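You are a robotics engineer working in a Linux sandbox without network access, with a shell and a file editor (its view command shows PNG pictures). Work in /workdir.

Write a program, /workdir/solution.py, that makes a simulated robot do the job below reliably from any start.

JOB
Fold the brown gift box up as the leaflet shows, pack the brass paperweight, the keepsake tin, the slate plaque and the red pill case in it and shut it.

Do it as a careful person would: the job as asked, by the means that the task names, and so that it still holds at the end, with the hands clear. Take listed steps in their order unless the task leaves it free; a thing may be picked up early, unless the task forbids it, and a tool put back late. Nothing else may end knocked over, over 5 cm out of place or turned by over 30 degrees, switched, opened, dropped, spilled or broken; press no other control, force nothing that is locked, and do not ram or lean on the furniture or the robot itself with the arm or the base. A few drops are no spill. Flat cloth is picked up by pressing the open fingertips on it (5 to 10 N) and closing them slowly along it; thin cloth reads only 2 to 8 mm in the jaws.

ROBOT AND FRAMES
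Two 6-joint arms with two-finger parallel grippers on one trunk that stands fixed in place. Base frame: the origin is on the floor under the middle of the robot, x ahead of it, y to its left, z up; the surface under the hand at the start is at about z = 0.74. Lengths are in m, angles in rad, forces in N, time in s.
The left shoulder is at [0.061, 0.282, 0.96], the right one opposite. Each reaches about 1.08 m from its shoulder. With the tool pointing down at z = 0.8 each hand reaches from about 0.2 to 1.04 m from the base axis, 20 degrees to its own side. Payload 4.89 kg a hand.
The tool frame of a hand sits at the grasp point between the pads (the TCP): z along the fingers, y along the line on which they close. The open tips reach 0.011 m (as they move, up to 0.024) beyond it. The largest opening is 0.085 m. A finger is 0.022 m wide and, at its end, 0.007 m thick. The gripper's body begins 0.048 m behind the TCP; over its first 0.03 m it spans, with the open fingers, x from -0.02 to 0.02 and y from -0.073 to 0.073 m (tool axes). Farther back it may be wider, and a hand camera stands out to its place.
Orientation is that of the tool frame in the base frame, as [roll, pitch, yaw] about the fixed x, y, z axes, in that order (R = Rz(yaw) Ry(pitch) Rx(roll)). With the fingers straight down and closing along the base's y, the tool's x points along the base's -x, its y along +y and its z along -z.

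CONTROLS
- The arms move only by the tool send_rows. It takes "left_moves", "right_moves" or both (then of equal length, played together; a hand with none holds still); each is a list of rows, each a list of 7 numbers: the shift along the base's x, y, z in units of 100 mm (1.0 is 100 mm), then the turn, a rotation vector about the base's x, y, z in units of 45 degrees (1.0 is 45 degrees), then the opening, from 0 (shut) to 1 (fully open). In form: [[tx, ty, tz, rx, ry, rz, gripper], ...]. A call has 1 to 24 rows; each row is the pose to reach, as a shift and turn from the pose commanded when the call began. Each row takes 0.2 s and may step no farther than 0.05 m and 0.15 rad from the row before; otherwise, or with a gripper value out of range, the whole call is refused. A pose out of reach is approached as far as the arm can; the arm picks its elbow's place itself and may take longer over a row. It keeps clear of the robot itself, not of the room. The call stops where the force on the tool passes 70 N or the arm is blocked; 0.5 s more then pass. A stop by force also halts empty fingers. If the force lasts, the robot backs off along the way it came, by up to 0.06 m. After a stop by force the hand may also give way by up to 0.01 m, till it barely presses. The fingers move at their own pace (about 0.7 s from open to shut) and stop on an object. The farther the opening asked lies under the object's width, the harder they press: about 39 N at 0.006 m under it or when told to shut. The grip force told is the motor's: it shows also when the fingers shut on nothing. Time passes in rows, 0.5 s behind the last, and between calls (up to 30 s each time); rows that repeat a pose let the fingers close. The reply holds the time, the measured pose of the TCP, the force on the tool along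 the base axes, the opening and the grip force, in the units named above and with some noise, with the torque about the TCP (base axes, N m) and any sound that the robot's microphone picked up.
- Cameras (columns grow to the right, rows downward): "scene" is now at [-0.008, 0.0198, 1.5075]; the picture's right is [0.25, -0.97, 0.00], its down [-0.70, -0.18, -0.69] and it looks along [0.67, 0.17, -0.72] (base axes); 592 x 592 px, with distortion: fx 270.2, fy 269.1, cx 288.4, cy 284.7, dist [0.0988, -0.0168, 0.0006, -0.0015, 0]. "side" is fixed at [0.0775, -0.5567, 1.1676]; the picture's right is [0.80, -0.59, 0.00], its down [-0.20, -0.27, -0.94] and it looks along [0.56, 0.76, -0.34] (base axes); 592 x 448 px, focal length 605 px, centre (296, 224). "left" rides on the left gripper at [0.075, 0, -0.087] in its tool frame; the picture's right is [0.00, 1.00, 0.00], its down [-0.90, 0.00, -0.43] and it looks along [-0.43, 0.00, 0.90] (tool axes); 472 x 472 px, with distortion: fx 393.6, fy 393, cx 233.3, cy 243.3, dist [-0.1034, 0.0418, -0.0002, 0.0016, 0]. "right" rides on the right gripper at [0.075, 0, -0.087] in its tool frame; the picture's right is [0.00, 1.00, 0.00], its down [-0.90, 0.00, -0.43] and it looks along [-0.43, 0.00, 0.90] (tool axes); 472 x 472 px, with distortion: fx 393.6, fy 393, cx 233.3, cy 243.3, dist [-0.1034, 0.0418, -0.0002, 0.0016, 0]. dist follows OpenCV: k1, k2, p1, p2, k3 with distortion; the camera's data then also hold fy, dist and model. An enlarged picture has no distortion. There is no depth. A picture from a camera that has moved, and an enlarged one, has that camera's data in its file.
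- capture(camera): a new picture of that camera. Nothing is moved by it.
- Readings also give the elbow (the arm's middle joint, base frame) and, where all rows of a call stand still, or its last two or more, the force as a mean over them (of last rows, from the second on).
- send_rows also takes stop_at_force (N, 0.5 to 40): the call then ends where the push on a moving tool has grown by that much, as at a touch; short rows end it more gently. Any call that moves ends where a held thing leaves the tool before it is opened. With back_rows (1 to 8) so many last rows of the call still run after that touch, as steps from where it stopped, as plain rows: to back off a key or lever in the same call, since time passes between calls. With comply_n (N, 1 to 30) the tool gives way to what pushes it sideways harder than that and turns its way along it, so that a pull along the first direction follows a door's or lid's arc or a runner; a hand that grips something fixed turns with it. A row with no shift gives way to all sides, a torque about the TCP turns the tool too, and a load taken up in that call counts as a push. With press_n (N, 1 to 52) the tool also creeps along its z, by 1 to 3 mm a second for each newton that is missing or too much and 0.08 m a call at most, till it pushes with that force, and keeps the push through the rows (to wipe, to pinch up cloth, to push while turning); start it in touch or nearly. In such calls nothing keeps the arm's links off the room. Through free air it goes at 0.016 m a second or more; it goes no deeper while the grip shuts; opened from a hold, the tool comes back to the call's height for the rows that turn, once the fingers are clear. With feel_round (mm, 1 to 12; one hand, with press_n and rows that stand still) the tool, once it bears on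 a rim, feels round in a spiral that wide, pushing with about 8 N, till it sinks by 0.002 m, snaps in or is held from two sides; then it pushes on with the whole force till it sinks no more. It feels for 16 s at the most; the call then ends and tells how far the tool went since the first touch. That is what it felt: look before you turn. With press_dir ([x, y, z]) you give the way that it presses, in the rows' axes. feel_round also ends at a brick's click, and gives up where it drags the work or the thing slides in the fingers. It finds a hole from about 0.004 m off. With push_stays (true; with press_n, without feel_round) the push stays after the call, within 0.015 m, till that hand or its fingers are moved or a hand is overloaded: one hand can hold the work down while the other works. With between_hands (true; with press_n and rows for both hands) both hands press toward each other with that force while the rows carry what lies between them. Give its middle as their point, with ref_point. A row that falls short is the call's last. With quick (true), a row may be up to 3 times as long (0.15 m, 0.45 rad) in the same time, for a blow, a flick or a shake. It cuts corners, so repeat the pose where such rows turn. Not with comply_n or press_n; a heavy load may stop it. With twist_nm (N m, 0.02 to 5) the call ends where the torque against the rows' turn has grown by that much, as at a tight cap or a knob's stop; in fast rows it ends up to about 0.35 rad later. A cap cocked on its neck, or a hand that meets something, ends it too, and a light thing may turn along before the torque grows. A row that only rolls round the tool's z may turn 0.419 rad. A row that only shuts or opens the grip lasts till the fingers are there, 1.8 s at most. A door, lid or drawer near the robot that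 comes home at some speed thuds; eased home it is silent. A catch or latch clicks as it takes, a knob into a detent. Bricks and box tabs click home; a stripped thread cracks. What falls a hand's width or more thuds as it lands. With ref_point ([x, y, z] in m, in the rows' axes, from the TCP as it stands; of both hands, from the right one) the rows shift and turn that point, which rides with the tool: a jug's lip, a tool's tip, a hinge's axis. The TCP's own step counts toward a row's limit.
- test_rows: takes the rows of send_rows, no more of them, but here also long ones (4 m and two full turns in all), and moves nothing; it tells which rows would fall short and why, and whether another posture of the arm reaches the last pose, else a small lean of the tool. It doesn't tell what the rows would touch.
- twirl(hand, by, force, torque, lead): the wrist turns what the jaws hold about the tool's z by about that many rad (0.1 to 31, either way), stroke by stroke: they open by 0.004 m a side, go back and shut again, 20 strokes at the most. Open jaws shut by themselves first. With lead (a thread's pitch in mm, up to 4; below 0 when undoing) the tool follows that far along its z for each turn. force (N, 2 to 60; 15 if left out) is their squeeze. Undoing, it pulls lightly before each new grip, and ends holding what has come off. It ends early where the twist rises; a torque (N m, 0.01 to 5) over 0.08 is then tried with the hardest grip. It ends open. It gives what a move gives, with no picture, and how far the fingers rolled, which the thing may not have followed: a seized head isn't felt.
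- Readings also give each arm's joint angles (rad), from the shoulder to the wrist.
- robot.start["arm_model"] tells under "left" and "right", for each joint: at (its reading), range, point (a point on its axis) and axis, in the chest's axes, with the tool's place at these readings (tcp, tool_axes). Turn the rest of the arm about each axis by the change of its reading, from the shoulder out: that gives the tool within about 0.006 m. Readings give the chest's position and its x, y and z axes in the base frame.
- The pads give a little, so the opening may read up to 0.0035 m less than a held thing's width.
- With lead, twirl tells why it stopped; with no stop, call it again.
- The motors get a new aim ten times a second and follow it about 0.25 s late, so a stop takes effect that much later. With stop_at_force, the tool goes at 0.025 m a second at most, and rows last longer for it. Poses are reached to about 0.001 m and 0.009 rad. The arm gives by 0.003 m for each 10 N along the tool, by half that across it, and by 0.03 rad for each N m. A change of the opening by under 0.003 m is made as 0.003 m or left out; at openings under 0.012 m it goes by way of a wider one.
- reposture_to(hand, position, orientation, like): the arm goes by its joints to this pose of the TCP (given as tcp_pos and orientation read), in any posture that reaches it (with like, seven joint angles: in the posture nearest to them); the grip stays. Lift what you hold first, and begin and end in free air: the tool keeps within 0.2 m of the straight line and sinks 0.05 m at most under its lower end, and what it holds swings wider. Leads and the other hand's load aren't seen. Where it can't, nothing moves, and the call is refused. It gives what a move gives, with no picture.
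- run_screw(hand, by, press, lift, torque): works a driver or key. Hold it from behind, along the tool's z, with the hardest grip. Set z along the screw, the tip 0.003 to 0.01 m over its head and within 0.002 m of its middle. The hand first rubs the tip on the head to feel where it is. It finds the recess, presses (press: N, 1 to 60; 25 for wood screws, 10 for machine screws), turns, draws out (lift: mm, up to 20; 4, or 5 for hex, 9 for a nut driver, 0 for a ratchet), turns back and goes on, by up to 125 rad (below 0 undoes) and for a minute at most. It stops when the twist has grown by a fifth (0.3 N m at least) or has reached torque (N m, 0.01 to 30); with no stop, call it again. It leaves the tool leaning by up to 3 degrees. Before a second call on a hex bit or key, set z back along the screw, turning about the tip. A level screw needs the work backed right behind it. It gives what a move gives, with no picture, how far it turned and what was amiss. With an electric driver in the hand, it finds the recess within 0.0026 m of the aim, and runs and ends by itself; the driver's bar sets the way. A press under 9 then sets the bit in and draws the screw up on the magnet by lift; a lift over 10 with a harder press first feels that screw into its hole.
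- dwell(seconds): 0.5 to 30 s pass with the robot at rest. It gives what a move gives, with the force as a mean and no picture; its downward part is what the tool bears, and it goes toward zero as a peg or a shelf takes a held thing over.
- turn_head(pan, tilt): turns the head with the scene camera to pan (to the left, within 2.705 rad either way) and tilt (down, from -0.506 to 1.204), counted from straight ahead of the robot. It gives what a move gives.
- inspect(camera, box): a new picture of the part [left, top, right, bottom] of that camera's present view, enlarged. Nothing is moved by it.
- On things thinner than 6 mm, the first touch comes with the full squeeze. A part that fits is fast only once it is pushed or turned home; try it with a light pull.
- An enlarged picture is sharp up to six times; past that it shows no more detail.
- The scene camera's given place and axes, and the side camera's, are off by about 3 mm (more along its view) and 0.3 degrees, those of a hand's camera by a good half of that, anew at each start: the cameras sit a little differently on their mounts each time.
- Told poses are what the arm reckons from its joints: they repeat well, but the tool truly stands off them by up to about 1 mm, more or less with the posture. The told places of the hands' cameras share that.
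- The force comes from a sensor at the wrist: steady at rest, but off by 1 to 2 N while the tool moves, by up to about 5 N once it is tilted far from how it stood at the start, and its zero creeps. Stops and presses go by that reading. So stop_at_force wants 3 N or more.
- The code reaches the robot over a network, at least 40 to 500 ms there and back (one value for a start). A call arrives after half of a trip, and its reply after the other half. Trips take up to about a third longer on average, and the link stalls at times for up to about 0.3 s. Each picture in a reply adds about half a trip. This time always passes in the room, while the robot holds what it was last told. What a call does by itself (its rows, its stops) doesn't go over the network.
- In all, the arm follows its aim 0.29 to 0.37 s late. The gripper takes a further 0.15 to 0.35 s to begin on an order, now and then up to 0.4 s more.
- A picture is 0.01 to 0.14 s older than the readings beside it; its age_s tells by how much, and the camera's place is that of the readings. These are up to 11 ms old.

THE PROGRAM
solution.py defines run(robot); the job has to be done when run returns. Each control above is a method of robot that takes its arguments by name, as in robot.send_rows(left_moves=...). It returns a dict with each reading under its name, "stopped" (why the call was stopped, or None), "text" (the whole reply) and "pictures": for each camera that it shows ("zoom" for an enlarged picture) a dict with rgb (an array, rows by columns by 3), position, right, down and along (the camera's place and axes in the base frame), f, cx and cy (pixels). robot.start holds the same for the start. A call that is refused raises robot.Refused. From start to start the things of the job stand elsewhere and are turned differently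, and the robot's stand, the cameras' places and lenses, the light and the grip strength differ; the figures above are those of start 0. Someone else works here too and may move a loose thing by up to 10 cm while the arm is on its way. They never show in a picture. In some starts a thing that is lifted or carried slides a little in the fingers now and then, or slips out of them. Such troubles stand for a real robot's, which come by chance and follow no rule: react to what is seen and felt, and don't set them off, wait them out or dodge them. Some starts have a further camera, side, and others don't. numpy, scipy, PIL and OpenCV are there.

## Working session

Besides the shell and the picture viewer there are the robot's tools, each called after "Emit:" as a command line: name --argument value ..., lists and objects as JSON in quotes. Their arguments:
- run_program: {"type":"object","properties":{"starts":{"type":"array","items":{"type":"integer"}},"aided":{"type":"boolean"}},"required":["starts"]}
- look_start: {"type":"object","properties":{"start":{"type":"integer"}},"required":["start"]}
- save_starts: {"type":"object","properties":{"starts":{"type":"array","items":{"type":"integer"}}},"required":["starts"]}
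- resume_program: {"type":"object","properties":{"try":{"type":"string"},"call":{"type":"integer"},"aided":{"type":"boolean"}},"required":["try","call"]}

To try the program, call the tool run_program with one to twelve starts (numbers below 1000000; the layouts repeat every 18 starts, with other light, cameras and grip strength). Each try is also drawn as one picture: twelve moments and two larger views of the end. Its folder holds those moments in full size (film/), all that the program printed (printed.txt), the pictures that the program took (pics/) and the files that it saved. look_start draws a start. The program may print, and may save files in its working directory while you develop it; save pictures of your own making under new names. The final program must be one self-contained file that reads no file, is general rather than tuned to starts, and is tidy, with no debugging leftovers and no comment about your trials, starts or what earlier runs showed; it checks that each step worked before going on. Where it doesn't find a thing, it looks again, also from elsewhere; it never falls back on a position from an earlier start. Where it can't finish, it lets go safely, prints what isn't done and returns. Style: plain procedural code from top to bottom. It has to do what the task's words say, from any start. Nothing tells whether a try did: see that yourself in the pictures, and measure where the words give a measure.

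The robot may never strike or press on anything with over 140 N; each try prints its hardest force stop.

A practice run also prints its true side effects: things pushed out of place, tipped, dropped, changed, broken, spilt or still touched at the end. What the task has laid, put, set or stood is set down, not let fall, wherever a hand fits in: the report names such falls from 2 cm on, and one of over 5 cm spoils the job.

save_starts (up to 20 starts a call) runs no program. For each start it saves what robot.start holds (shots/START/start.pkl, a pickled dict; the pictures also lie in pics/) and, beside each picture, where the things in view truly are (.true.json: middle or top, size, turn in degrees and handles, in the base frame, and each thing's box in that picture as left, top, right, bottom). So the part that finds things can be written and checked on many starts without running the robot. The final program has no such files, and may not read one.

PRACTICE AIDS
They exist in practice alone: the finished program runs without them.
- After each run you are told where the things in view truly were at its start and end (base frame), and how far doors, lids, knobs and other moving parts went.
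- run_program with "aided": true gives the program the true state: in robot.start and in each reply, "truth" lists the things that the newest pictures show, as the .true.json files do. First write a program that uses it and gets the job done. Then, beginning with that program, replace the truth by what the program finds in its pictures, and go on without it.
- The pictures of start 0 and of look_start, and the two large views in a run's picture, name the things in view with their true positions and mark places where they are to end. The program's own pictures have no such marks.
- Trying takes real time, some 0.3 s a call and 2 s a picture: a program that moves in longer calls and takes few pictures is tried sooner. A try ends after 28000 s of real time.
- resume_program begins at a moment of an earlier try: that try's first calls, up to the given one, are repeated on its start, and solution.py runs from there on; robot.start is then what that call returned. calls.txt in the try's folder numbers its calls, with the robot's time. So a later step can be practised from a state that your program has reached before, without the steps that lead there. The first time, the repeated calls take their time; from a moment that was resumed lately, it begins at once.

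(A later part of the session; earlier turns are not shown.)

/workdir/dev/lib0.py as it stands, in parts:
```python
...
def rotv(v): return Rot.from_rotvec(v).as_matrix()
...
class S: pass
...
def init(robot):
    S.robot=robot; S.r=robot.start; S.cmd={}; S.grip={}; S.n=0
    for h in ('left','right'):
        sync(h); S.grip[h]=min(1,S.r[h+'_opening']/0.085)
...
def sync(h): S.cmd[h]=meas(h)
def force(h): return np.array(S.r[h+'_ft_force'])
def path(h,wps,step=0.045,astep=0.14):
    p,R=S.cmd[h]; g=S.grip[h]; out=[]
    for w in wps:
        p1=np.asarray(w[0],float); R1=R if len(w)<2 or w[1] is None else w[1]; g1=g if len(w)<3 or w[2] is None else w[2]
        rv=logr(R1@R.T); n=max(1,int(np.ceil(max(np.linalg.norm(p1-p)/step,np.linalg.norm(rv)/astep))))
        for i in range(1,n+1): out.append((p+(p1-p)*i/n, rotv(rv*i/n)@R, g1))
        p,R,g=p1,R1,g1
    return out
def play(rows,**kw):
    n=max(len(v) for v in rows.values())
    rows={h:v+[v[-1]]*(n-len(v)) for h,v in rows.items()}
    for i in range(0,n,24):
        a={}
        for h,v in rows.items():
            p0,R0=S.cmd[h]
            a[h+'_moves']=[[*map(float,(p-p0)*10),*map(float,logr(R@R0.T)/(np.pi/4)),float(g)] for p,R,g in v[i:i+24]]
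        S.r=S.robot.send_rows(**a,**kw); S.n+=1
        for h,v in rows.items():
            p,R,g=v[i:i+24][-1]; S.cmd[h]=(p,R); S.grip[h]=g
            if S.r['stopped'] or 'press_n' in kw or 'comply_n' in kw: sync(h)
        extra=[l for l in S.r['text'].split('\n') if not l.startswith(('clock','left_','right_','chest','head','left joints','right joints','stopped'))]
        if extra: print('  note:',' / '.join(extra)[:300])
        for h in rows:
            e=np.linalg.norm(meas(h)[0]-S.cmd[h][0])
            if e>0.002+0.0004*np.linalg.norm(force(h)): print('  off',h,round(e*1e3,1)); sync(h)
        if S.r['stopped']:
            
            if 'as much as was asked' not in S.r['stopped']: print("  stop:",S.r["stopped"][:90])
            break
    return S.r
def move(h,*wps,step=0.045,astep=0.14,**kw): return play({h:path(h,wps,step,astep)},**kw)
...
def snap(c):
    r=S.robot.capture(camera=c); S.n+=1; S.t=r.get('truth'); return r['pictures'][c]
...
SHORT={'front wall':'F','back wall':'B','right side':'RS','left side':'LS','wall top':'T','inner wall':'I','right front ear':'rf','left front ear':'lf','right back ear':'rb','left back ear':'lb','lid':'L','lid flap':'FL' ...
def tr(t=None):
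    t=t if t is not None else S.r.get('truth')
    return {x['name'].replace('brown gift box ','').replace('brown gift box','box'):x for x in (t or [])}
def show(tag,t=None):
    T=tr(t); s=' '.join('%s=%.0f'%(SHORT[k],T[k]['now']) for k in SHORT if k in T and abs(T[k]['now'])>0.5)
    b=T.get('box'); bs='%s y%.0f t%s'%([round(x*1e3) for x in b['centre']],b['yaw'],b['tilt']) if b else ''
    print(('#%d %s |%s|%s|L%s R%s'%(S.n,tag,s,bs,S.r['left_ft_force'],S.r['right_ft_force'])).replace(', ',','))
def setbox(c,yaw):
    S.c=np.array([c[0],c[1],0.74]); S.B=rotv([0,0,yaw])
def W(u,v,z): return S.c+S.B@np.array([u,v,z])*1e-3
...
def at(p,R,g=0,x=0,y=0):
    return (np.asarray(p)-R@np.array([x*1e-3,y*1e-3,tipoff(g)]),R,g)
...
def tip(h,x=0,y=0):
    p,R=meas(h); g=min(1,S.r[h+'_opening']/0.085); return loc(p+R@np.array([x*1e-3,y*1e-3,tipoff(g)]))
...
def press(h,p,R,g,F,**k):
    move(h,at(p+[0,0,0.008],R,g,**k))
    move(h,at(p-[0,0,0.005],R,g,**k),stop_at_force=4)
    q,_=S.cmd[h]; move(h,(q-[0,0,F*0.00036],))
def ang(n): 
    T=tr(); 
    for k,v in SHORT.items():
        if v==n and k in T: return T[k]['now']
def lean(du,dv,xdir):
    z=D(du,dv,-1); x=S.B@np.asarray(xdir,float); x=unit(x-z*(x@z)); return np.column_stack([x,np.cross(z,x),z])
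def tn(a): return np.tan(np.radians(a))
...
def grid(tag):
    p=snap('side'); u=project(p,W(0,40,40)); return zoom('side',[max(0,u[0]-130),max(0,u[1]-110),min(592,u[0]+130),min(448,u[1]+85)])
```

Emit:
run_program --starts '[2]' --aided true

```text
start 2: the program ran to its end; ended at 36 s after 23 calls; force stops 0; side effects: gift box left side is still touched; picture: runs/012_start2/film.png
truly, at the start (base frame, m): brown gift box middle [0.534, 0.083, 0.741], turned -95.0 degrees; brass paperweight middle [0.603, -0.203, 0.748], turned 76.0 degrees; brown gift box inside top [0.536, 0.082, 0.743], turned -95.0 degrees; keepsake tin middle [0.497, -0.188, 0.749], turned -98.0 degrees; slate plaque middle [0.695, -0.197, 0.748], turned -159.0 degrees; red pill case middle [0.77, -0.308, 0.748], turned -66.0 degrees; brown gift box left back ear middle [0.644, 0.186, 0.741], turned to 0.0 degrees (shut 90.0, open 0.0); brown gift box left lid wing middle [0.744, 0.167, 0.741], turned to 0.0 degrees (shut 90.0, open 0.0); brown gift box back wall middle [0.636, 0.074, 0.741], turned to -0.0 degrees (shut 90.0, open 0.0); brown gift box lid middle [0.732, 0.066, 0.741], turned to 0.0 degrees (shut 90.0, open 0.0); blue column middle [0.598, -0.51, 0.767], turned -90.0 degrees; brown gift box left side middle [0.543, 0.194, 0.741], turned to -0.0 degrees (shut 90.0, open 0.0); brown gift box lid flap middle [0.825, 0.059, 0.741], turned to 0.0 degrees (shut 90.0, open 0.0); gold star middle [0.488, -0.53, 0.77], turned -90.0 degrees; brown gift box right lid wing middle [0.727, -0.035, 0.741], turned to 0.0 degrees (shut 90.0, open 0.0); brown gift box right back ear middle [0.626, -0.037, 0.741], turned to 0.0 degrees (shut 90.0, open 0.0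)
truly, at the end (base frame, m): brown gift box middle [0.535, 0.084, 0.741], turned -95.0 degrees; brass paperweight middle [0.603, -0.203, 0.748], turned 76.0 degrees; brown gift box inside top [0.536, 0.083, 0.743], turned -95.0 degrees; keepsake tin middle [0.497, -0.188, 0.749], turned -98.0 degrees; slate plaque middle [0.695, -0.197, 0.748], turned -159.0 degrees; red pill case middle [0.77, -0.308, 0.748], turned -66.0 degrees; brown gift box left side middle [0.544, 0.195, 0.741], turned to -0.0 degrees (shut 90.0, open 0.0); brown gift box right side middle [0.526, -0.028, 0.742], turned to 1.0 degrees (shut 90.0, open 0.0); brown gift box left back ear middle [0.645, 0.187, 0.742], turned to 0.0 degrees (shut 90.0, open 0.0); brown gift box left front ear middle [0.442, 0.204, 0.742], turned to 0.1 degrees (shut 90.0, open 0.0); brown gift box right front ear middle [0.423, -0.02, 0.742], turned to -0.0 degrees (shut 90.0, open 0.0); brown gift box right back ear middle [0.627, -0.036, 0.742], turned to -0.0 degrees (shut 90.0, open 0.0); brown gift box back wall middle [0.637, 0.075, 0.741], turned to 0.0 degrees (shut 90.0, open 0.0); brown gift box front wall middle [0.433, 0.092, 0.742], turned to 0.0 degrees (shut 90.0, open 0.0); brown gift box wall top middle [0.404, 0.094, 0.742], turned to -0.0 degrees (shut 90.0, open 0.0); brown gift box inner wall middle [0.376, 0.096, 0.742], turned to -0.0 degrees (shut 90.0, open 0.0)
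truly, parts that move: brown gift box left back ear turns from 90 (shut) to 0 (open) degrees: 0 at the start, 0 to 0 on the way, 0 at the end; brown gift box left lid wing turns from 90 (shut) to 0 (open) degrees: 0 at the start, 0 to 0 on the way, 0 at the end; brown gift box back wall turns from 90 (shut) to 0 (open) degrees: -0 at the start, -0 to 1.7 on the way, 0 at the end; brown gift box lid turns from 90 (shut) to 0 (open) degrees: 0 at the start, 0 to 0 on the way, 0 at the end; brown gift box left side turns from 90 (shut) to 0 (open) degrees: -0 at the start, -0 to 5.2 on the way, -0 at the end; brown gift box lid flap turns from 90 (shut) to 0 (open) degrees: 0 at the start, 0 to 0 on the way, 0 at the end; brown gift box right lid wing turns from 90 (shut) to 0 (open) degrees: 0 at the start, 0 to 0 on the way, 0 at the end; brown gift box right back ear turns from 90 (shut) to 0 (open) degrees: 0 at the start, -0.1 to 0 on the way, -0 at the end
#5 held ||[534,83,741] y-95 t0|L[-3.4,0.6,12.7] R[0.4,-0.6,-0.1]
#7  [140.6  -0.8   1. ] ||[534,82,741] y-95 t0|L[-2.9,0.7,12.9] R[0.2,0.1,0.1]
#8 in [137.7  -0.2   0.8] ||[534,83,741] y-95 t0|L[-2.5,1.7,12.6] R[-0.1,-6.2,0.4]
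#9 up [136.1  -0.1  21.9] |B=2 RS=2 LS=5|[534,83,749] y-95 t5|L[-2.2,2.2,12.9] R[0.3,-5.4,-0.7]
#10 later |B=2 RS=2 LS=5|[534,83,749] y-95 t5|L[-2.5,2.2,12.8] R[0.5,-5.2,-0.6]
#13  [140.3  -0.4   1.2] |RS=1|[534,83,741] y-95 t0|L[-2.2,1.8,12.6] R[0.4,-0.3,0.0]
#14 in [137.1  -0.1   0.7] |RS=1|[535,84,741] y-95 t0|L[-1.4,4.4,12.4] R[-1.2,-8.5,0.2]
#15 up [135.5  -0.3  22.1] |B=2 RS=2 LS=5|[534,84,749] y-95 t5|L[-1.6,4.0,12.8] R[0.2,-7.4,-0.4]
#16 later |B=2 RS=2 LS=5|[534,84,750] y-95 t5|L[-1.4,4.2,12.6] R[-0.1,-7.2,-0.5]
#19  [139.9  -0.3   0.9] |RS=1|[535,84,741] y-95 t0|L[-1.6,3.2,12.7] R[0.2,-0.1,-0.1]
#20 in [137.   -0.6   0.4] |RS=1|[535,84,741] y-95 t0|L[-1.1,4.0,12.7] R[-0.5,-8.7,0.5]
#21 up [135.5  -0.2  21.8] |B=2 RS=1 LS=5|[535,84,750] y-95 t5|L[-1.5,4.2,12.7] R[0.0,-7.3,-0.1]
#22 later |B=2 RS=1 LS=5|[535,84,750] y-95 t5|L[-1.4,4.4,12.5] R[0.1,-7.2,-0.2]
```

```bash
cd /workdir
cat > dev/exp.py <<'EOF'
def run(robot):
    init(robot); setbox([0.5342,0.0822],np.radians(-94.7))
    for s,h,o,push,n in ((1,'right','left',6,5),(-1,'left','right',9,5)):
        RH=lean(s*tn(20),0,[-s,0,0]); RP=lean(0,0,[s,0,0])
        rows={o:path(o,[at(W(-s*20,0,100),RH,0,x=11)]),h:path(h,[at(W(s*142,0,100),RP,0,x=-11)])}
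        play(rows); snap('scene')
        press(o,W(-s*20,0,3),RH,0,38,x=11); show('held')
        f=lambda u,z: at(W(s*u,0,z),RP,0,x=-11)
        move(h,f(141,20),f(140,0.2)); show(' %s'%tip(h,-11))
        move(h,f(136.3-push,0.2)); show('in %s'%tip(h,-11))
        r=49.8-push
        move(h,*[f(86.5+r*np.cos(t),0.2+(r+2)*np.sin(t)) for t in np.radians(np.linspace(0,45,n+1)[1:])]); show('up %s'%(tip(h,-11)))
        S.r=robot.dwell(seconds=2); S.n+=1; show('later')
        move(h,f(145,45)); show('off')
        move(h,f(150,100)); q,_=S.cmd[o]; move(o,(q+[0,0,0.1],))
        b=tr()['box']; S.c[1]=b['centre'][1]
EOF
cat dev/lib0.py dev/exp.py > solution.py
```

```text
(no output)
```

Emit:
run_program --starts '[2]' --aided true

```text
start 2: the program ran to its end; ended at 37 s after 24 calls; force stops 0; side effects: none; picture: runs/013_start2/film.png
truly, at the start (base frame, m): brown gift box middle [0.534, 0.083, 0.741], turned -95.0 degrees; brass paperweight middle [0.603, -0.203, 0.748], turned 76.0 degrees; brown gift box inside top [0.536, 0.082, 0.743], turned -95.0 degrees; keepsake tin middle [0.497, -0.188, 0.749], turned -98.0 degrees; slate plaque middle [0.695, -0.197, 0.748], turned -159.0 degrees; red pill case middle [0.77, -0.308, 0.748], turned -66.0 degrees; brown gift box left back ear middle [0.644, 0.186, 0.741], turned to 0.0 degrees (shut 90.0, open 0.0); brown gift box left lid wing middle [0.744, 0.167, 0.741], turned to 0.0 degrees (shut 90.0, open 0.0); brown gift box back wall middle [0.636, 0.074, 0.741], turned to -0.0 degrees (shut 90.0, open 0.0); brown gift box lid middle [0.732, 0.066, 0.741], turned to 0.0 degrees (shut 90.0, open 0.0); blue column middle [0.598, -0.51, 0.767], turned -90.0 degrees; brown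 gift box left side middle [0.543, 0.194, 0.741], turned to -0.0 degrees (shut 90.0, open 0.0); brown gift box lid flap middle [0.825, 0.059, 0.741], turned to 0.0 degrees (shut 90.0, open 0.0); gold star middle [0.488, -0.53, 0.77], turned -90.0 degrees; brown gift box right lid wing middle [0.727, -0.035, 0.741], turned to 0.0 degrees (shut 90.0, open 0.0); brown gift box right back ear middle [0.626, -0.037, 0.741], turned to 0.0 degrees (shut 90.0, open 0.0)
truly, at the end (base frame, m): brown gift box middle [0.535, 0.081, 0.742], turned -94.0 degrees; brass paperweight middle [0.603, -0.203, 0.748], turned 76.0 degrees; brown gift box inside top [0.537, 0.081, 0.743], turned -94.0 degrees; keepsake tin middle [0.497, -0.188, 0.749], turned -98.0 degrees; slate plaque middle [0.695, -0.197, 0.748], turned -159.0 degrees; red pill case middle [0.77, -0.308, 0.748], turned -66.0 degrees; brown gift box left side middle [0.544, 0.193, 0.744], turned to 6.4 degrees (shut 90.0, open 0.0); brown gift box right side middle [0.526, -0.031, 0.744], turned to 5.4 degrees (shut 90.0, open 0.0); brown gift box front wall middle [0.433, 0.089, 0.742], turned to 0.0 degrees (shut 90.0, open 0.0); brown gift box back wall middle [0.637, 0.073, 0.742], turned to -0.0 degrees (shut 90.0, open 0.0); brown gift box left front ear middle [0.441, 0.2, 0.744], turned to 0.0 degrees (shut 90.0, open 0.0); brown gift box left back ear middle [0.645, 0.184, 0.744], turned to 0.0 degrees (shut 90.0, open 0.0); brown gift box wall top middle [0.404, 0.091, 0.742], turned to -0.0 degrees (shut 90.0, open 0.0); brown gift box right front ear middle [0.424, -0.023, 0.744], turned to 0.0 degrees (shut 90.0, open 0.0); brown gift box right back ear middle [0.628, -0.039, 0.744], turned to 0.0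 degrees (shut 90.0, open 0.0); brown gift box inner wall middle [0.376, 0.093, 0.742], turned to -0.0 degrees (shut 90.0, open 0.0)
truly, parts that move: brown gift box left back ear turns from 90 (shut) to 0 (open) degrees: 0 at the start, 0 to 0 on the way, 0 at the end; brown gift box left lid wing turns from 90 (shut) to 0 (open) degrees: 0 at the start, 0 to 0 on the way, 0 at the end; brown gift box back wall turns from 90 (shut) to 0 (open) degrees: -0 at the start, -0 to -0 on the way, -0 at the end; brown gift box lid turns from 90 (shut) to 0 (open) degrees: 0 at the start, 0 to 0 on the way, 0 at the end; brown gift box left side turns from 90 (shut) to 0 (open) degrees: -0 at the start, -0 to 6.4 on the way, 6.4 at the end; brown gift box lid flap turns from 90 (shut) to 0 (open) degrees: 0 at the start, 0 to 0 on the way, 0 at the end; brown gift box right lid wing turns from 90 (shut) to 0 (open) degrees: 0 at the start, 0 to 0 on the way, 0 at the end; brown gift box right back ear turns from 90 (shut) to 0 (open) degrees: 0 at the start, 0 to 0 on the way, 0 at the end
#5 held ||[534,83,741] y-95 t0|L[-8.8,0.9,33.1] R[0.0,-0.3,-0.4]
#6  [140.4  -0.8   0.6] ||[534,82,741] y-95 t0|L[-8.7,0.8,33.4] R[0.3,-0.1,0.0]
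#7 in [135.9  -0.2   0.8] ||[534,84,741] y-95 t0|L[-8.4,4.6,33.5] R[-0.7,-12.4,0.5]
#8 up [118.2  -0.6  33.2] |RS=5|[535,84,741] y-95 t0|L[-7.6,4.0,32.6] R[-0.2,0.0,-0.4]
#9 later |RS=5|[535,84,741] y-95 t0|L[-7.4,3.8,33.0] R[0.0,-0.3,-0.4]
#10 off |RS=5|[535,84,741] y-95 t0|L[-7.4,4.5,32.7] R[-0.1,-0.1,-0.3]
#17 held |RS=5|[535,84,741] y-95 t0|L[0.0,-0.3,0.3] R[-7.0,-2.8,28.5]
#18  [-139.6   -0.8    0.4] |RS=5|[535,84,741] y-95 t0|L[0.1,-0.1,0.4] R[-6.9,-1.8,27.7]
#19 in [-133.6   -0.2    0.4] |RS=5|[535,80,741] y-95 t0|L[1.7,18.3,2.3] R[-6.1,-9.1,28.2]
#20 up [-114.8   -1.    30.3] |RS=5 LS=6|[535,80,741] y-95 t0|L[0.0,-0.2,-0.2] R[-5.2,-8.1,28.2]
#21 later |RS=5 LS=6|[535,80,741] y-94 t0|L[0.1,-0.1,-0.3] R[-4.6,-7.8,28.0]
#22 off |RS=5 LS=6|[535,80,741] y-94 t0|L[-0.1,-0.3,0.0] R[-4.8,-7.0,28.5]
```

```bash
cd /workdir
cat >> dev/lib0.py <<'EOF'
# hinge tree in the flat blank, mm: parent, point on the crease, outward direction
HINGE={'RS':(None,(86.5,0),(1,0)),'LS':(None,(-86.5,0),(-1,0)),'F':(None,(0,-76.5),(0,-1)),'B':(None,(0,76.5),(0,1)),
 'rf':('RS',(112,-73.5),(0,-1)),'rb':('RS',(112,73.5),(0,1)),'lf':('LS',(-112,-73.5),(0,-1)),'lb':('LS',(-112,73.5),(0,1)),
 'T':('F',(0,-128),(0,-1)),'I':('T',(0,-135),(0,-1)),'L':('B',(0,128),(0,1)),'FL':('L',(0,270.3),(0,1)),'rw':('L',(82,201),(1,0)),'lw':('L',(-82,201),(-1,0))}
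def panel(n,A):
    if n is None: return np.eye(3),np.zeros(3)
    par,p,e=HINGE[n]; R,t=panel(par,A); p=np.array([*p,1.5])
    Q=rotv(np.array([e[1],-e[0],0])*np.radians(A.get(n,0)))
    return R@Q, R@(p-Q@p)+t
def truepose():
    T=tr(); A=S.A=getattr(S,'A',{}); a=[]; b=[]
    for k,n in SHORT.items():
        if k in T: A[n]=T[k]['now']
    seen={SHORT[k] for k in T if k in SHORT}
    for k,n in SHORT.items():
        if k in T and (HINGE[n][0] is None or (HINGE[n][0] in seen and HINGE[HINGE[n][0]][0] is None)):
            R,t=panel(HINGE[n][0],A); a.append((R@np.array([*HINGE[n][1],1.5])+t)[:2]*1e-3); b.append(T[k]['pivot'][:2])
    a.append([0,0]); b.append(T['box']['centre'][:2])
    a=np.array(a); b=np.array(b); am=a.mean(0); bm=b.mean(0); H=(a-am).T@(b-bm)
    yaw=np.arctan2(H[0,1]-H[1,0],H[0,0]+H[1,1]) if len(a)>3 else np.radians(T['box']['yaw'])
    setbox(bm-rotv([0,0,yaw])[:2,:2]@am,yaw); return np.round(S.c[:2],4),round(np.degrees(yaw),2)
def hold(h,p,R,F,**k):
    move(h,at(p+[0,0,0.04],R,0,**k),at(p+[0,0,0.006],R,0,**k))
    move(h,at(p+np.array([-0.09,0,-0.36])*F*1e-3-[0,0,0.001],R,0,**k),step=0.005)
EOF
cat > dev/exp.py <<'EOF'
def run(robot):
    init(robot); snap('scene'); S.r=robot.dwell(seconds=0.5); print(truepose())
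    flip=S.B[0,1]<0
    var=[('low fast',0,0,-0.4,2),('rot',0,1,-0.4,4)] if not flip else [('prelean',10,0,-0.4,3),('low slow',0,0,-0.4,10)]
    for (s,h,o),(name,pre,rot,z0,n) in zip(((1,'right','left'),(-1,'left','right')),var):
        truepose()
        if flip: S.B=S.B@rotv([0,0,np.pi])
        push=7.5
        RH=lean(s*tn(30),0,[-s,0,0]); RP=lambda t: lean(s*np.tan(np.radians(pre)+rot*t),0,[s,0,0])
        f=lambda u,z,t=0: at(W(s*u,0,z),RP(t),0,x=-11)
        play({o:path(o,[at(W(-s*20,0,100),RH,0,x=11)]),h:path(h,[f(142,100)])})
        hold(o,W(-s*20,0,3),RH,35,x=11); show('held')
        move(h,f(141,10)); move(h,f(139,z0)); show(name+' %s'%tip(h,-11))
        move(h,f(136.3-push,z0+0.4)); show('in %s'%tip(h,-11))
        move(h,*[f(86.5+49.8*np.cos(t)+1.5*np.sin(t)-push,1.5+49.8*np.sin(t)-1.5*np.cos(t),t) for t in np.radians(np.linspace(0,32,n+1)[1:])],astep=0.149); show('up %s'%(tip(h,-11)))
        move(h,f(145,35)); show('off')
        move(h,f(150,100)); q,_=S.cmd[o]; move(o,(q+[0,0,0.1],))
EOF
cat dev/lib0.py dev/exp.py > solution.py
```

```text
(no output)
```

Emit:
run_program --starts '[2,7]' --aided true

```text
start 2: the program ran to its end; ended at 32 s after 22 calls; force stops 0; side effects: none; picture: runs/014_start2/film.png
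truly, at the start (base frame, m): brown gift box middle [0.534, 0.083, 0.741], turned -95.0 degrees; brass paperweight middle [0.603, -0.203, 0.748], turned 76.0 degrees; brown gift box inside top [0.536, 0.082, 0.743], turned -95.0 degrees; keepsake tin middle [0.497, -0.188, 0.749], turned -98.0 degrees; slate plaque middle [0.695, -0.197, 0.748], turned -159.0 degrees; red pill case middle [0.77, -0.308, 0.748], turned -66.0 degrees; brown gift box left back ear middle [0.644, 0.186, 0.741], turned to 0.0 degrees (shut 90.0, open 0.0); brown gift box left lid wing middle [0.744, 0.167, 0.741], turned to 0.0 degrees (shut 90.0, open 0.0); brown gift box back wall middle [0.636, 0.074, 0.741], turned to -0.0 degrees (shut 90.0, open 0.0); brown gift box lid middle [0.732, 0.066, 0.741], turned to 0.0 degrees (shut 90.0, open 0.0); blue column middle [0.598, -0.51, 0.767], turned -90.0 degrees; brown gift box left side middle [0.543, 0.194, 0.741], turned to -0.0 degrees (shut 90.0, open 0.0); brown gift box lid flap middle [0.825, 0.059, 0.741], turned to 0.0 degrees (shut 90.0, open 0.0); gold star middle [0.488, -0.53, 0.77], turned -90.0 degrees; brown gift box right lid wing middle [0.727, -0.035, 0.741], turned to 0.0 degrees (shut 90.0, open 0.0); brown gift box right back ear middle [0.626, -0.037, 0.741], turned to 0.0 degrees (shut 90.0, open 0.0)
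truly, at the end (base frame, m): brown gift box middle [0.533, 0.082, 0.742], turned -95.0 degrees; brass paperweight middle [0.603, -0.203, 0.748], turned 76.0 degrees; brown gift box inside top [0.535, 0.082, 0.743], turned -95.0 degrees; keepsake tin middle [0.497, -0.188, 0.749], turned -98.0 degrees; slate plaque middle [0.695, -0.197, 0.748], turned -159.0 degrees; red pill case middle [0.77, -0.308, 0.748], turned -66.0 degrees; brown gift box left side middle [0.542, 0.194, 0.743], turned to 2.9 degrees (shut 90.0, open 0.0); brown gift box right side middle [0.524, -0.029, 0.746], turned to 10.0 degrees (shut 90.0, open 0.0); brown gift box front wall middle [0.431, 0.091, 0.742], turned to 0.0 degrees (shut 90.0, open 0.0); brown gift box back wall middle [0.635, 0.074, 0.742], turned to -0.0 degrees (shut 90.0, open 0.0); brown gift box left back ear middle [0.644, 0.185, 0.743], turned to 0.0 degrees (shut 90.0, open 0.0); brown gift box left front ear middle [0.44, 0.202, 0.743], turned to 0.0 degrees (shut 90.0, open 0.0); brown gift box wall top middle [0.402, 0.093, 0.742], turned to -0.0 degrees (shut 90.0, open 0.0); brown gift box right front ear middle [0.421, -0.02, 0.746], turned to 0.0 degrees (shut 90.0, open 0.0); brown gift box right back ear middle [0.625, -0.037, 0.746], turned to 0.0 degrees (shut 90.0, open 0.0); brown gift box inner wall middle [0.374, 0.096, 0.742], turned to -0.0 degrees (shut 90.0, open 0.0)
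truly, parts that move: brown gift box left back ear turns from 90 (shut) to 0 (open) degrees: 0 at the start, 0 to 0 on the way, 0 at the end; brown gift box left lid wing turns from 90 (shut) to 0 (open) degrees: 0 at the start, 0 to 0 on the way, 0 at the end; brown gift box back wall turns from 90 (shut) to 0 (open) degrees: -0 at the start, -0 to -0 on the way, -0 at the end; brown gift box lid turns from 90 (shut) to 0 (open) degrees: 0 at the start, 0 to 0 on the way, 0 at the end; brown gift box left side turns from 90 (shut) to 0 (open) degrees: -0 at the start, -0 to 2.9 on the way, 2.9 at the end; brown gift box lid flap turns from 90 (shut) to 0 (open) degrees: 0 at the start, 0 to 0 on the way, 0 at the end; brown gift box right lid wing turns from 90 (shut) to 0 (open) degrees: 0 at the start, 0 to 0 on the way, 0 at the end; brown gift box right back ear turns from 90 (shut) to 0 (open) degrees: 0 at the start, 0 to 0 on the way, 0 at the end
(array([0.534, 0.083]), np.float64(-94.77))
#4 held ||[534,82,741] y-95 t0|L[-4.7,0.4,28.7] R[0.1,-0.5,-0.3]
#6 low fast [139.8  -0.4   0.1] ||[534,82,741] y-95 t0|L[-4.7,0.0,29.0] R[0.3,-0.2,0.3]
#7 in [135.4  -0.2   0.4] ||[534,85,741] y-95 t0|L[-4.4,6.0,28.9] R[0.2,-18.4,1.9]
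#8 up [127.3  -0.4  27. ] |RS=32|[534,85,741] y-95 t0|L[-4.3,7.8,28.8] R[-1.7,-14.8,3.4]
#9 off |RS=10|[534,85,741] y-95 t0|L[-4.3,7.1,29.4] R[-0.2,0.1,-0.3]
  off right 12.8
#14 held |RS=10|[534,85,741] y-95 t0|L[0.0,-0.3,-0.1] R[-0.8,1.0,24.8]
#16 rot [-138.2   -0.4   -0.4] |RS=10|[534,85,741] y-95 t0|L[0.2,-0.3,0.3] R[-1.2,1.2,24.8]
#17 in [-134.4   -0.5   -0.2] |RS=10|[534,82,741] y-95 t0|L[1.7,17.1,0.9] R[-2.2,-6.9,25.9]
#18 up [-121.7   -0.2   26.8] |RS=10 LS=3|[534,82,741] y-95 t0|L[1.7,0.3,0.0] R[-1.7,-7.0,26.1]
#19 off |RS=10 LS=3|[534,82,741] y-95 t0|L[-0.4,-0.6,-0.2] R[-2.0,-7.8,26.5]
  off right 12.3

start 7: the program ran to its end; ended at 39 s after 22 calls; force stops 0; side effects: none; picture: runs/014_start7/film.png
truly, at the start (base frame, m): brown gift box middle [0.525, 0.14, 0.741], turned 96.0 degrees; brass paperweight middle [0.77, -0.162, 0.748], turned -132.0 degrees; brown gift box inside top [0.523, 0.14, 0.743], turned 96.0 degrees; keepsake tin middle [0.471, -0.173, 0.749], turned -65.0 degrees; slate plaque middle [0.552, -0.158, 0.748], turned -92.0 degrees; red pill case middle [0.676, -0.092, 0.748], turned 101.0 degrees; brown gift box front wall middle [0.627, 0.151, 0.741], turned to -0.0 degrees (shut 90.0, open 0.0); brown gift box wall top middle [0.655, 0.154, 0.741], turned to -0.0 degrees (shut 90.0, open 0.0); brown gift box inner wall middle [0.683, 0.157, 0.741], turned to -0.0 degrees (shut 90.0, open 0.0); brown gift box right front ear middle [0.615, 0.262, 0.741], turned to -0.0 degrees (shut 90.0, open 0.0); brown gift box right side middle [0.513, 0.251, 0.741], turned to -0.0 degrees (shut 90.0, open 0.0); brown gift box left front ear middle [0.639, 0.039, 0.741], turned to -0.0 degrees (shut 90.0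, open 0.0); blue column middle [0.548, -0.46, 0.767], turned -90.0 degrees; brown gift box left side middle [0.537, 0.028, 0.741], turned to -0.0 degrees (shut 90.0, open 0.0); brown gift box back wall middle [0.423, 0.129, 0.741], turned to -0.0 degrees (shut 90.0, open 0.0); brown gift box right back ear middle [0.412, 0.24, 0.741], turned to 0.0 degrees (shut 90.0, open 0.0)
truly, at the end (base frame, m): brown gift box middle [0.524, 0.139, 0.742], turned 96.0 degrees; brass paperweight middle [0.77, -0.162, 0.748], turned -132.0 degrees; brown gift box inside top [0.522, 0.138, 0.743], turned 96.0 degrees; keepsake tin middle [0.471, -0.173, 0.749], turned -65.0 degrees; slate plaque middle [0.552, -0.158, 0.748], turned -92.0 degrees; red pill case middle [0.676, -0.092, 0.748], turned 101.0 degrees; brown gift box right side middle [0.512, 0.25, 0.746], turned to 10.9 degrees (shut 90.0, open 0.0); brown gift box left side middle [0.535, 0.027, 0.742], turned to 0.0 degrees (shut 90.0, open 0.0); brown gift box back wall middle [0.422, 0.128, 0.742], turned to -0.0 degrees (shut 90.0, open 0.0); brown gift box front wall middle [0.625, 0.149, 0.742], turned to 0.1 degrees (shut 90.0, open 0.0); brown gift box right front ear middle [0.614, 0.26, 0.746], turned to 0.0 degrees (shut 90.0, open 0.0); brown gift box right back ear middle [0.411, 0.239, 0.746], turned to 0.0 degrees (shut 90.0, open 0.0); brown gift box wall top middle [0.654, 0.152, 0.742], turned to -0.0 degrees (shut 90.0, open 0.0); brown gift box left back ear middle [0.434, 0.016, 0.742], turned to 0.1 degrees (shut 90.0, open 0.0); brown gift box left front ear middle [0.637, 0.038, 0.742], turned to 0.1 degrees (shut 90.0, open 0.0); brown gift box inner wall middle [0.682, 0.155, 0.742],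 turned to -0.0 degrees (shut 90.0, open 0.0)
truly, parts that move: brown gift box front wall turns from 90 (shut) to 0 (open) degrees: -0 at the start, -0 to 0.1 on the way, 0.1 at the end; brown gift box wall top turns from 90 (shut) to 0 (open) degrees: -0 at the start, -0 to -0 on the way, -0 at the end; brown gift box inner wall turns from 90 (shut) to 0 (open) degrees: -0 at the start, -0 to -0 on the way, -0 at the end; brown gift box right front ear turns from 90 (shut) to 0 (open) degrees: -0 at the start, -0 to -0 on the way, 0 at the end; brown gift box right side turns from 90 (shut) to 0 (open) degrees: -0 at the start, -0 to 32.6 on the way, 10.9 at the end; brown gift box left front ear turns from 90 (shut) to 0 (open) degrees: -0 at the start, -0 to 0.1 on the way, 0.1 at the end; brown gift box left side turns from 90 (shut) to 0 (open) degrees: -0 at the start, -0 to -0 on the way, 0 at the end; brown gift box back wall turns from 90 (shut) to 0 (open) degrees: -0 at the start, -0 to -0 on the way, -0 at the end
(array([0.525, 0.14 ]), np.float64(95.97))
#4 held ||[525,140,741] y96 t0|L[-2.4,1.3,34.0] R[-0.3,-0.2,-0.6]
#6 prelean [139.2  -0.6   0.4] ||[525,140,741] y96 t0|L[-2.3,1.1,34.1] R[-0.3,0.2,-0.1]
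#7 in [136.2  -0.    0.4] ||[525,142,741] y96 t0|L[-3.2,5.5,33.5] R[1.4,-20.0,3.0]
#8 up [122.   -0.7  26.5] ||[525,142,741] y96 t0|L[-3.7,5.4,33.7] R[0.0,-0.3,-0.7]
#9 off ||[525,142,741] y96 t0|L[-3.6,5.2,33.8] R[-0.2,-0.2,-0.2]
#14 held ||[524,142,741] y96 t0|L[-0.1,-0.2,-0.2] R[-1.0,-3.8,27.4]
#16 low slow [-138.4   -0.2   -0.6] ||[524,142,741] y96 t0|L[0.2,0.1,0.2] R[-1.2,-3.5,27.4]
#17 in [-133.8   -0.    -0.2] ||[524,138,741] y96 t0|L[-2.5,17.1,1.1] R[-1.2,-10.9,28.0]
#18 up [-125.9   -0.3   27.1] |RS=33|[524,138,741] y96 t0|L[-2.3,12.8,3.0] R[-0.9,-11.0,28.1]
#19 off |RS=11|[524,138,741] y96 t0|L[0.0,-0.2,-0.4] R[-1.0,-10.4,28.1]
```

```bash
cd /workdir
python3 - <<'EOF'
s=open('dev/lib0.py').read()
s=s.replace("if e>0.002+0.0004*np.linalg.norm(force(h)): print('  off',h,round(e*1e3,1)); sync(h)","if h+' hand out of reach' in S.r['text'] or e>0.003+0.0007*np.linalg.norm(force(h)): print('  off',h,round(e*1e3,1)); sync(h)")
s+='''
def P2(h0,e,r,z,w=0):
    return W(h0[0]+e[0]*r-e[1]*w,h0[1]+e[1]*r+e[0]*w,z)
def corner(L,t):
    t=np.radians(t); return L*np.cos(t)+1.5*np.sin(t),1.5+L*np.sin(t)-1.5*np.cos(t)
def up(h,dz=0.1):
    q,_=S.cmd[h]; return (q+[0,0,dz],)
def swap(o,p,RH,h,wp,F=35):
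    play({k:path(k,[(np.array([*S.cmd[k][0][:2],max(S.cmd[k][0][2],0.86)]),)]) for k in (o,h)})
    play({o:path(o,[at(p+[0,0,0.1],RH,0,x=11)]),h:path(h,[wp])})
    hold(o,p,RH,F,x=11)
'''
open('dev/lib0.py','w').write(s)
EOF
cat > dev/exp.py <<'EOF'
def side(s,h,o):
    truepose(); n='RS' if s>0 else 'LS'
    RH=lean(s*tn(25),0,[-s,0,0]); RP=lean(0,0,[s,0,0])
    f=lambda r,z: at(W(s*(86.5+r),0,z),RP,0,x=-11)
    swap(o,W(-s*25,0,3),RH,h,f(56,100),36); show('held')
    move(h,f(55,10)); move(h,f(52.5,-0.4)); move(h,f(42.3,0))
    move(h,*[f(corner(49.8,t)[0]-7.5,corner(49.8,t)[1]) for t in np.linspace(0,36,5)[1:]]); show('first')
    move(h,f(56,30),f(56,2)); show('rest'); a0=ang(n); c=corner(49.8,a0)[1]-2
    wp=[f(corner(49.8,t)[0]-np.interp(t,[0,40,70],[7,7,5]),corner(49.8,t)[1]-c) for t in np.linspace(a0,90,9)]
    move(h,*wp); show('at90')
    L=49.8-c
    for t1 in (90,105,112,118,124):
        move(h,f(corner(L,t1)[0]-5,corner(L,t1)[1])); show('push %d'%t1)
        move(h,f(30,L)); show('rest')
        if ang(n)>87: break
def ears(s,h,o):
    for e,n in ((-1,'f'),(1,'b')):
        truepose(); n=('r' if s>0 else 'l')+n
        RP=lean(0,0,[s,0,0])
        def f(t,z=22,r=42,off=15):
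            t=np.radians(t); return at(W(s*(86.5-r*np.sin(t)+off*np.cos(t)),e*(73.5+r*np.cos(t)+off*np.sin(t)),z),RP,0)
        move(h,up(h,0.05),f(-10,70),f(-10))
        move(h,*[f(t) for t in (10,30,50,70,90)]); show('ear 90')
        for t1 in (100,108,114,120,126):
            move(h,f(t1)); show('ear %d'%t1); move(h,f(70)); show('rest')
            if ang(n)>86: break
def run(robot):
    init(robot); snap('scene'); S.r=robot.dwell(seconds=0.5); S.n+=1
    side(1,'right','left'); side(-1,'left','right'); grid('')
    snap('scene'); ears(-1,'left','right'); grid('')
EOF
cat dev/lib0.py dev/exp.py > solution.py
```

```text
(no output)
```

Emit:
run_program --starts '[2]' --aided true

```text
start 2: the program ran to its end; ended at 94 s after 71 calls; force stops 0; side effects: gift box is still touched; picture: runs/015_start2/film.png
truly, at the start (base frame, m): brown gift box middle [0.534, 0.083, 0.741], turned -95.0 degrees; brass paperweight middle [0.603, -0.203, 0.748], turned 76.0 degrees; brown gift box inside top [0.536, 0.082, 0.743], turned -95.0 degrees; keepsake tin middle [0.497, -0.188, 0.749], turned -98.0 degrees; slate plaque middle [0.695, -0.197, 0.748], turned -159.0 degrees; red pill case middle [0.77, -0.308, 0.748], turned -66.0 degrees; brown gift box left back ear middle [0.644, 0.186, 0.741], turned to 0.0 degrees (shut 90.0, open 0.0); brown gift box left lid wing middle [0.744, 0.167, 0.741], turned to 0.0 degrees (shut 90.0, open 0.0); brown gift box back wall middle [0.636, 0.074, 0.741], turned to -0.0 degrees (shut 90.0, open 0.0); brown gift box lid middle [0.732, 0.066, 0.741], turned to 0.0 degrees (shut 90.0, open 0.0); blue column middle [0.598, -0.51, 0.767], turned -90.0 degrees; brown gift box left side middle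 [0.543, 0.194, 0.741], turned to -0.0 degrees (shut 90.0, open 0.0); brown gift box lid flap middle [0.825, 0.059, 0.741], turned to 0.0 degrees (shut 90.0, open 0.0); gold star middle [0.488, -0.53, 0.77], turned -90.0 degrees; brown gift box right lid wing middle [0.727, -0.035, 0.741], turned to 0.0 degrees (shut 90.0, open 0.0); brown gift box right back ear middle [0.626, -0.037, 0.741], turned to 0.0 degrees (shut 90.0, open 0.0)
truly, at the end (base frame, m): brown gift box middle [0.534, 0.083, 0.741], turned -95.0 degrees; brass paperweight middle [0.603, -0.203, 0.748], turned 76.0 degrees; brown gift box inside top [0.535, 0.083, 0.743], turned -95.0 degrees; keepsake tin middle [0.497, -0.188, 0.749], turned -98.0 degrees; slate plaque middle [0.695, -0.197, 0.748], turned -159.0 degrees; red pill case middle [0.77, -0.308, 0.748], turned -66.0 degrees; brown gift box left back ear middle [0.644, 0.183, 0.756], turned to -1.5 degrees (shut 90.0, open 0.0); brown gift box back wall middle [0.636, 0.075, 0.741], turned to 0.0 degrees (shut 90.0, open 0.0); brown gift box right side middle [0.525, -0.021, 0.76], turned to 46.4 degrees (shut 90.0, open 0.0); brown gift box front wall middle [0.432, 0.091, 0.742], turned to 0.1 degrees (shut 90.0, open 0.0); brown gift box lid middle [0.732, 0.068, 0.742], turned to -0.0 degrees (shut 90.0, open 0.0); brown gift box left side middle [0.542, 0.19, 0.757], turned to 36.0 degrees (shut 90.0, open 0.0); brown gift box left lid wing middle [0.743, 0.169, 0.742], turned to 0.0 degrees (shut 90.0, open 0.0); brown gift box right front ear middle [0.423, -0.012, 0.76], turned to 0.0 degrees (shut 90.0, open 0.0); brown gift box right back ear middle [0.627, -0.028, 0.76], turned to 0.0 degrees (shut 90.0, open 0.0);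 brown gift box wall top middle [0.403, 0.094, 0.742], turned to -0.0 degrees (shut 90.0, open 0.0)
truly, parts that move: brown gift box left back ear turns from 90 (shut) to 0 (open) degrees: 0 at the start, -2.5 to 0 on the way, -1.5 at the end; brown gift box left lid wing turns from 90 (shut) to 0 (open) degrees: 0 at the start, 0 to 0 on the way, 0 at the end; brown gift box back wall turns from 90 (shut) to 0 (open) degrees: -0 at the start, -0 to -0 on the way, 0 at the end; brown gift box lid turns from 90 (shut) to 0 (open) degrees: 0 at the start, 0 to 0 on the way, -0 at the end; brown gift box left side turns from 90 (shut) to 0 (open) degrees: -0 at the start, -0 to 92.1 on the way, 36 at the end; brown gift box lid flap turns from 90 (shut) to 0 (open) degrees: 0 at the start, 0 to 0 on the way, 0 at the end; brown gift box right lid wing turns from 90 (shut) to 0 (open) degrees: 0 at the start, 0 to 0 on the way, 0 at the end; brown gift box right back ear turns from 90 (shut) to 0 (open) degrees: 0 at the start, 0 to 0 on the way, 0 at the end
,27.4]
#35 push 105 |RS=46 LS=47|[533,82,741] y-95 t0|L[0.0,0.1,-0.2] R[-2.4,-6.8,27.4]
#36 rest |RS=46 LS=47|[533,82,741] y-95 t0|L[0.0,-0.3,0.2] R[-2.5,-7.0,27.6]
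#37 push 112 |RS=46 LS=47|[533,82,741] y-95 t0|L[-0.4,-0.1,0.1] R[-2.5,-6.8,27.6]
#38 rest |RS=46 LS=47|[533,83,741] y-95 t0|L[-0.1,0.0,0.2] R[-2.5,-7.0,27.8]
#39 push 118 |RS=46 LS=47|[533,83,741] y-95 t0|L[0.1,0.2,0.1] R[-2.4,-6.3,27.6]
#40 rest |RS=46 LS=47|[533,83,741] y-95 t0|L[-0.1,-0.2,-0.2] R[-1.9,-6.3,27.1]
#41 push 124 |RS=46 LS=47|[533,83,741] y-95 t0|L[0.0,0.3,-0.2] R[-2.2,-4.4,27.3]
#42 rest |RS=46 LS=47|[533,83,741] y-95 t0|L[-0.1,-0.5,-0.3] R[-2.1,-5.2,27.7]
#47 ear 90 |RS=46 LS=36 lf=-2|[534,83,741] y-95 t0|L[0.0,0.4,0.1] R[-1.9,-4.2,27.4]
#48 ear 100 |RS=46 LS=36 lf=-2|[534,83,741] y-95 t0|L[-0.4,0.1,0.2] R[-1.7,-4.8,27.6]
#49 rest |RS=46 LS=36 lf=-2|[534,83,741] y-95 t0|L[0.5,-0.2,0.0] R[-2.0,-4.2,27.6]
#50 ear 108 |RS=46 LS=36 lf=-2|[534,83,741] y-95 t0|L[0.2,0.2,0.1] R[-1.7,-4.6,27.7]
#51 rest |RS=46 LS=36 lf=-2|[534,83,741] y-95 t0|L[0.5,-0.3,0.0] R[-1.7,-4.1,27.6]
#52 ear 114 |RS=46 LS=36 lf=-2|[534,83,741] y-95 t0|L[0.0,0.1,-0.1] R[-1.7,-4.3,27.6]
#53 rest |RS=46 LS=36 lf=-2|[534,83,741] y-95 t0|L[0.4,0.0,0.0] R[-2.0,-4.2,27.7]
#54 ear 120 |RS=46 LS=36 lf=-2|[534,83,741] y-95 t0|L[0.1,-0.4,-0.1] R[-1.3,-3.6,27.2]
#55 rest |RS=46 LS=36 lf=-2|[534,83,741] y-95 t0|L[-0.1,-0.5,0.0] R[-1.5,-4.4,27.8]
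#56 ear 126 |RS=46 LS=36 lf=-2|[534,83,741] y-95 t0|L[0.2,0.1,-0.2] R[-1.2,-3.6,26.9]
#57 rest |RS=46 LS=36 lf=-2|[534,83,741] y-95 t0|L[0.5,-0.1,0.1] R[-1.6,-4.6,27.7]
#59 ear 90 |RS=46 LS=36 lb=-2|[534,83,741] y-95 t0|L[0.3,0.0,-0.2] R[-1.6,-3.2,27.4]
#60 ear 100 |RS=46 LS=36 lb=-2|[534,83,741] y-95 t0|L[0.7,-0.1,0.0] R[-1.7,-3.5,27.1]
#61 rest |RS=46 LS=36 lb=-2|[534,83,741] y-95 t0|L[0.1,0.3,0.0] R[-1.2,-3.3,27.0]
#62 ear 108 |RS=46 LS=36 lb=-2|[534,83,741] y-95 t0|L[0.4,0.2,0.3] R[-1.6,-3.3,27.5]
#63 rest |RS=46 LS=36 lb=-2|[534,83,741] y-95 t0|L[0.1,0.1,0.0] R[-1.3,-3.1,27.2]
#64 ear 114 |RS=46 LS=36 lb=-2|[534,83,741] y-95 t0|L[0.3,0.1,-0.1] R[-2.1,-3.4,27.4]
#65 rest |RS=46 LS=36 lb=-2|[534,83,741] y-95 t0|L[0.2,-0.1,0.0] R[-1.7,-3.3,27.5]
#66 ear 120 |RS=46 LS=36 lb=-2|[534,83,741] y-95 t0|L[0.3,-0.3,-0.1] R[-2.0,-3.4,27.9]
#67 rest |RS=46 LS=36 lb=-2|[534,83,741] y-95 t0|L[0.0,-0.3,0.3] R[-1.6,-2.7,27.3]
#68 ear 126 |RS=46 LS=36 lb=-2|[534,83,741] y-95 t0|L[0.2,0.0,-0.1] R[-1.7,-3.1,27.7]
#69 rest |RS=46 LS=36 lb=-2|[534,83,741] y-95 t0|L[0.0,0.0,-0.1] R[-1.3,-2.9,27.1]
```

```bash
cd /workdir; cat $(ls -d runs/* | tail -1)/printed.txt | head -32
```

```text
#6 held ||[534,82,741] y-95 t0|L[-3.2,0.1,29.6] R[0.2,-0.4,0.0]
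#10 first |RS=37|[534,85,741] y-95 t0|L[-4.0,6.5,29.8] R[-0.1,-12.4,3.6]
#11 rest |RS=13|[534,85,741] y-95 t0|L[-3.6,6.6,29.8] R[-0.1,-0.3,0.1]
#12 at90 |RS=92|[534,85,741] y-95 t0|L[-3.8,5.9,30.0] R[0.9,-4.2,-1.2]
#13 push 90 |RS=92|[534,85,741] y-95 t0|L[-3.5,5.8,29.8] R[1.1,-4.1,-0.7]
#14 rest |RS=47|[534,85,741] y-95 t0|L[-3.6,6.4,29.9] R[0.3,0.3,-0.3]
#15 push 105 |RS=47|[534,85,741] y-95 t0|L[-3.4,6.8,30.2] R[0.0,-0.3,-0.1]
#16 rest |RS=47|[534,85,741] y-95 t0|L[-3.3,6.8,30.4] R[0.3,0.6,-0.2]
#17 push 112 |RS=47|[534,85,741] y-95 t0|L[-3.2,5.1,30.2] R[0.1,-0.2,-0.1]
#18 rest |RS=47|[534,85,741] y-95 t0|L[-2.9,5.5,30.1] R[0.5,0.1,0.0]
#19 push 118 |RS=47|[534,85,741] y-95 t0|L[-3.3,5.2,30.5] R[0.4,-0.4,-0.3]
#20 rest |RS=47|[534,85,741] y-95 t0|L[-3.4,5.6,30.4] R[0.2,0.2,-0.2]
#21 push 124 |RS=46|[534,85,741] y-95 t0|L[-3.1,4.8,30.5] R[0.3,-0.4,0.0]
#22 rest |RS=46|[534,85,741] y-95 t0|L[-2.8,5.1,30.4] R[0.2,0.0,-0.2]
#26 held |RS=46|[533,85,741] y-95 t0|L[0.1,-0.5,0.0] R[-1.6,-2.9,27.2]
#30 first |RS=46 LS=4|[533,82,741] y-95 t0|L[0.0,-0.3,-0.2] R[-3.3,-8.1,28.2]
#31 rest |RS=46 LS=4|[533,82,741] y-95 t0|L[0.1,-0.5,0.2] R[-2.9,-8.1,27.8]
#32 at90 |RS=46 LS=92|[533,82,741] y-95 t0|L[0.6,3.2,-0.4] R[-2.7,-7.5,27.6]
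#33 push 90 |RS=46 LS=92|[533,82,741] y-95 t0|L[0.8,3.1,-0.3] R[-3.0,-7.3,27.7]
#34 rest |RS=46 LS=47|[533,82,741] y-95 t0|L[0.3,-0.3,0.0] R[-2.7,-6.7,27.4]
#35 push 105 |RS=46 LS=47|[533,82,741] y-95 t0|L[0.0,0.1,-0.2] R[-2.4,-6.8,27.4]
#36 rest |RS=46 LS=47|[533,82,741] y-95 t0|L[0.0,-0.3,0.2] R[-2.5,-7.0,27.6]
#37 push 112 |RS=46 LS=47|[533,82,741] y-95 t0|L[-0.4,-0.1,0.1] R[-2.5,-6.8,27.6]
#38 rest |RS=46 LS=47|[533,83,741] y-95 t0|L[-0.1,0.0,0.2] R[-2.5,-7.0,27.8]
#39 push 118 |RS=46 LS=47|[533,83,741] y-95 t0|L[0.1,0.2,0.1] R[-2.4,-6.3,27.6]
#40 rest |RS=46 LS=47|[533,83,741] y-95 t0|L[-0.1,-0.2,-0.2] R[-1.9,-6.3,27.1]
#41 push 124 |RS=46 LS=47|[533,83,741] y-95 t0|L[0.0,0.3,-0.2] R[-2.2,-4.4,27.3]
#42 rest |RS=46 LS=47|[533,83,741] y-95 t0|L[-0.1,-0.5,-0.3] R[-2.1,-5.2,27.7]
#47 ear 90 |RS=46 LS=36 lf=-2|[534,83,741] y-95 t0|L[0.0,0.4,0.1] R[-1.9,-4.2,27.4]
#48 ear 100 |RS=46 LS=36 lf=-2|[534,83,741] y-95 t0|L[-0.4,0.1,0.2] R[-1.7,-4.8,27.6]
#49 rest |RS=46 LS=36 lf=-2|[534,83,741] y-95 t0|L[0.5,-0.2,0.0] R[-2.0,-4.2,27.6]
#50 ear 108 |RS=46 LS=36 lf=-2|[534,83,741] y-95 t0|L[0.2,0.2,0.1] R[-1.7,-4.6,27.7]
```

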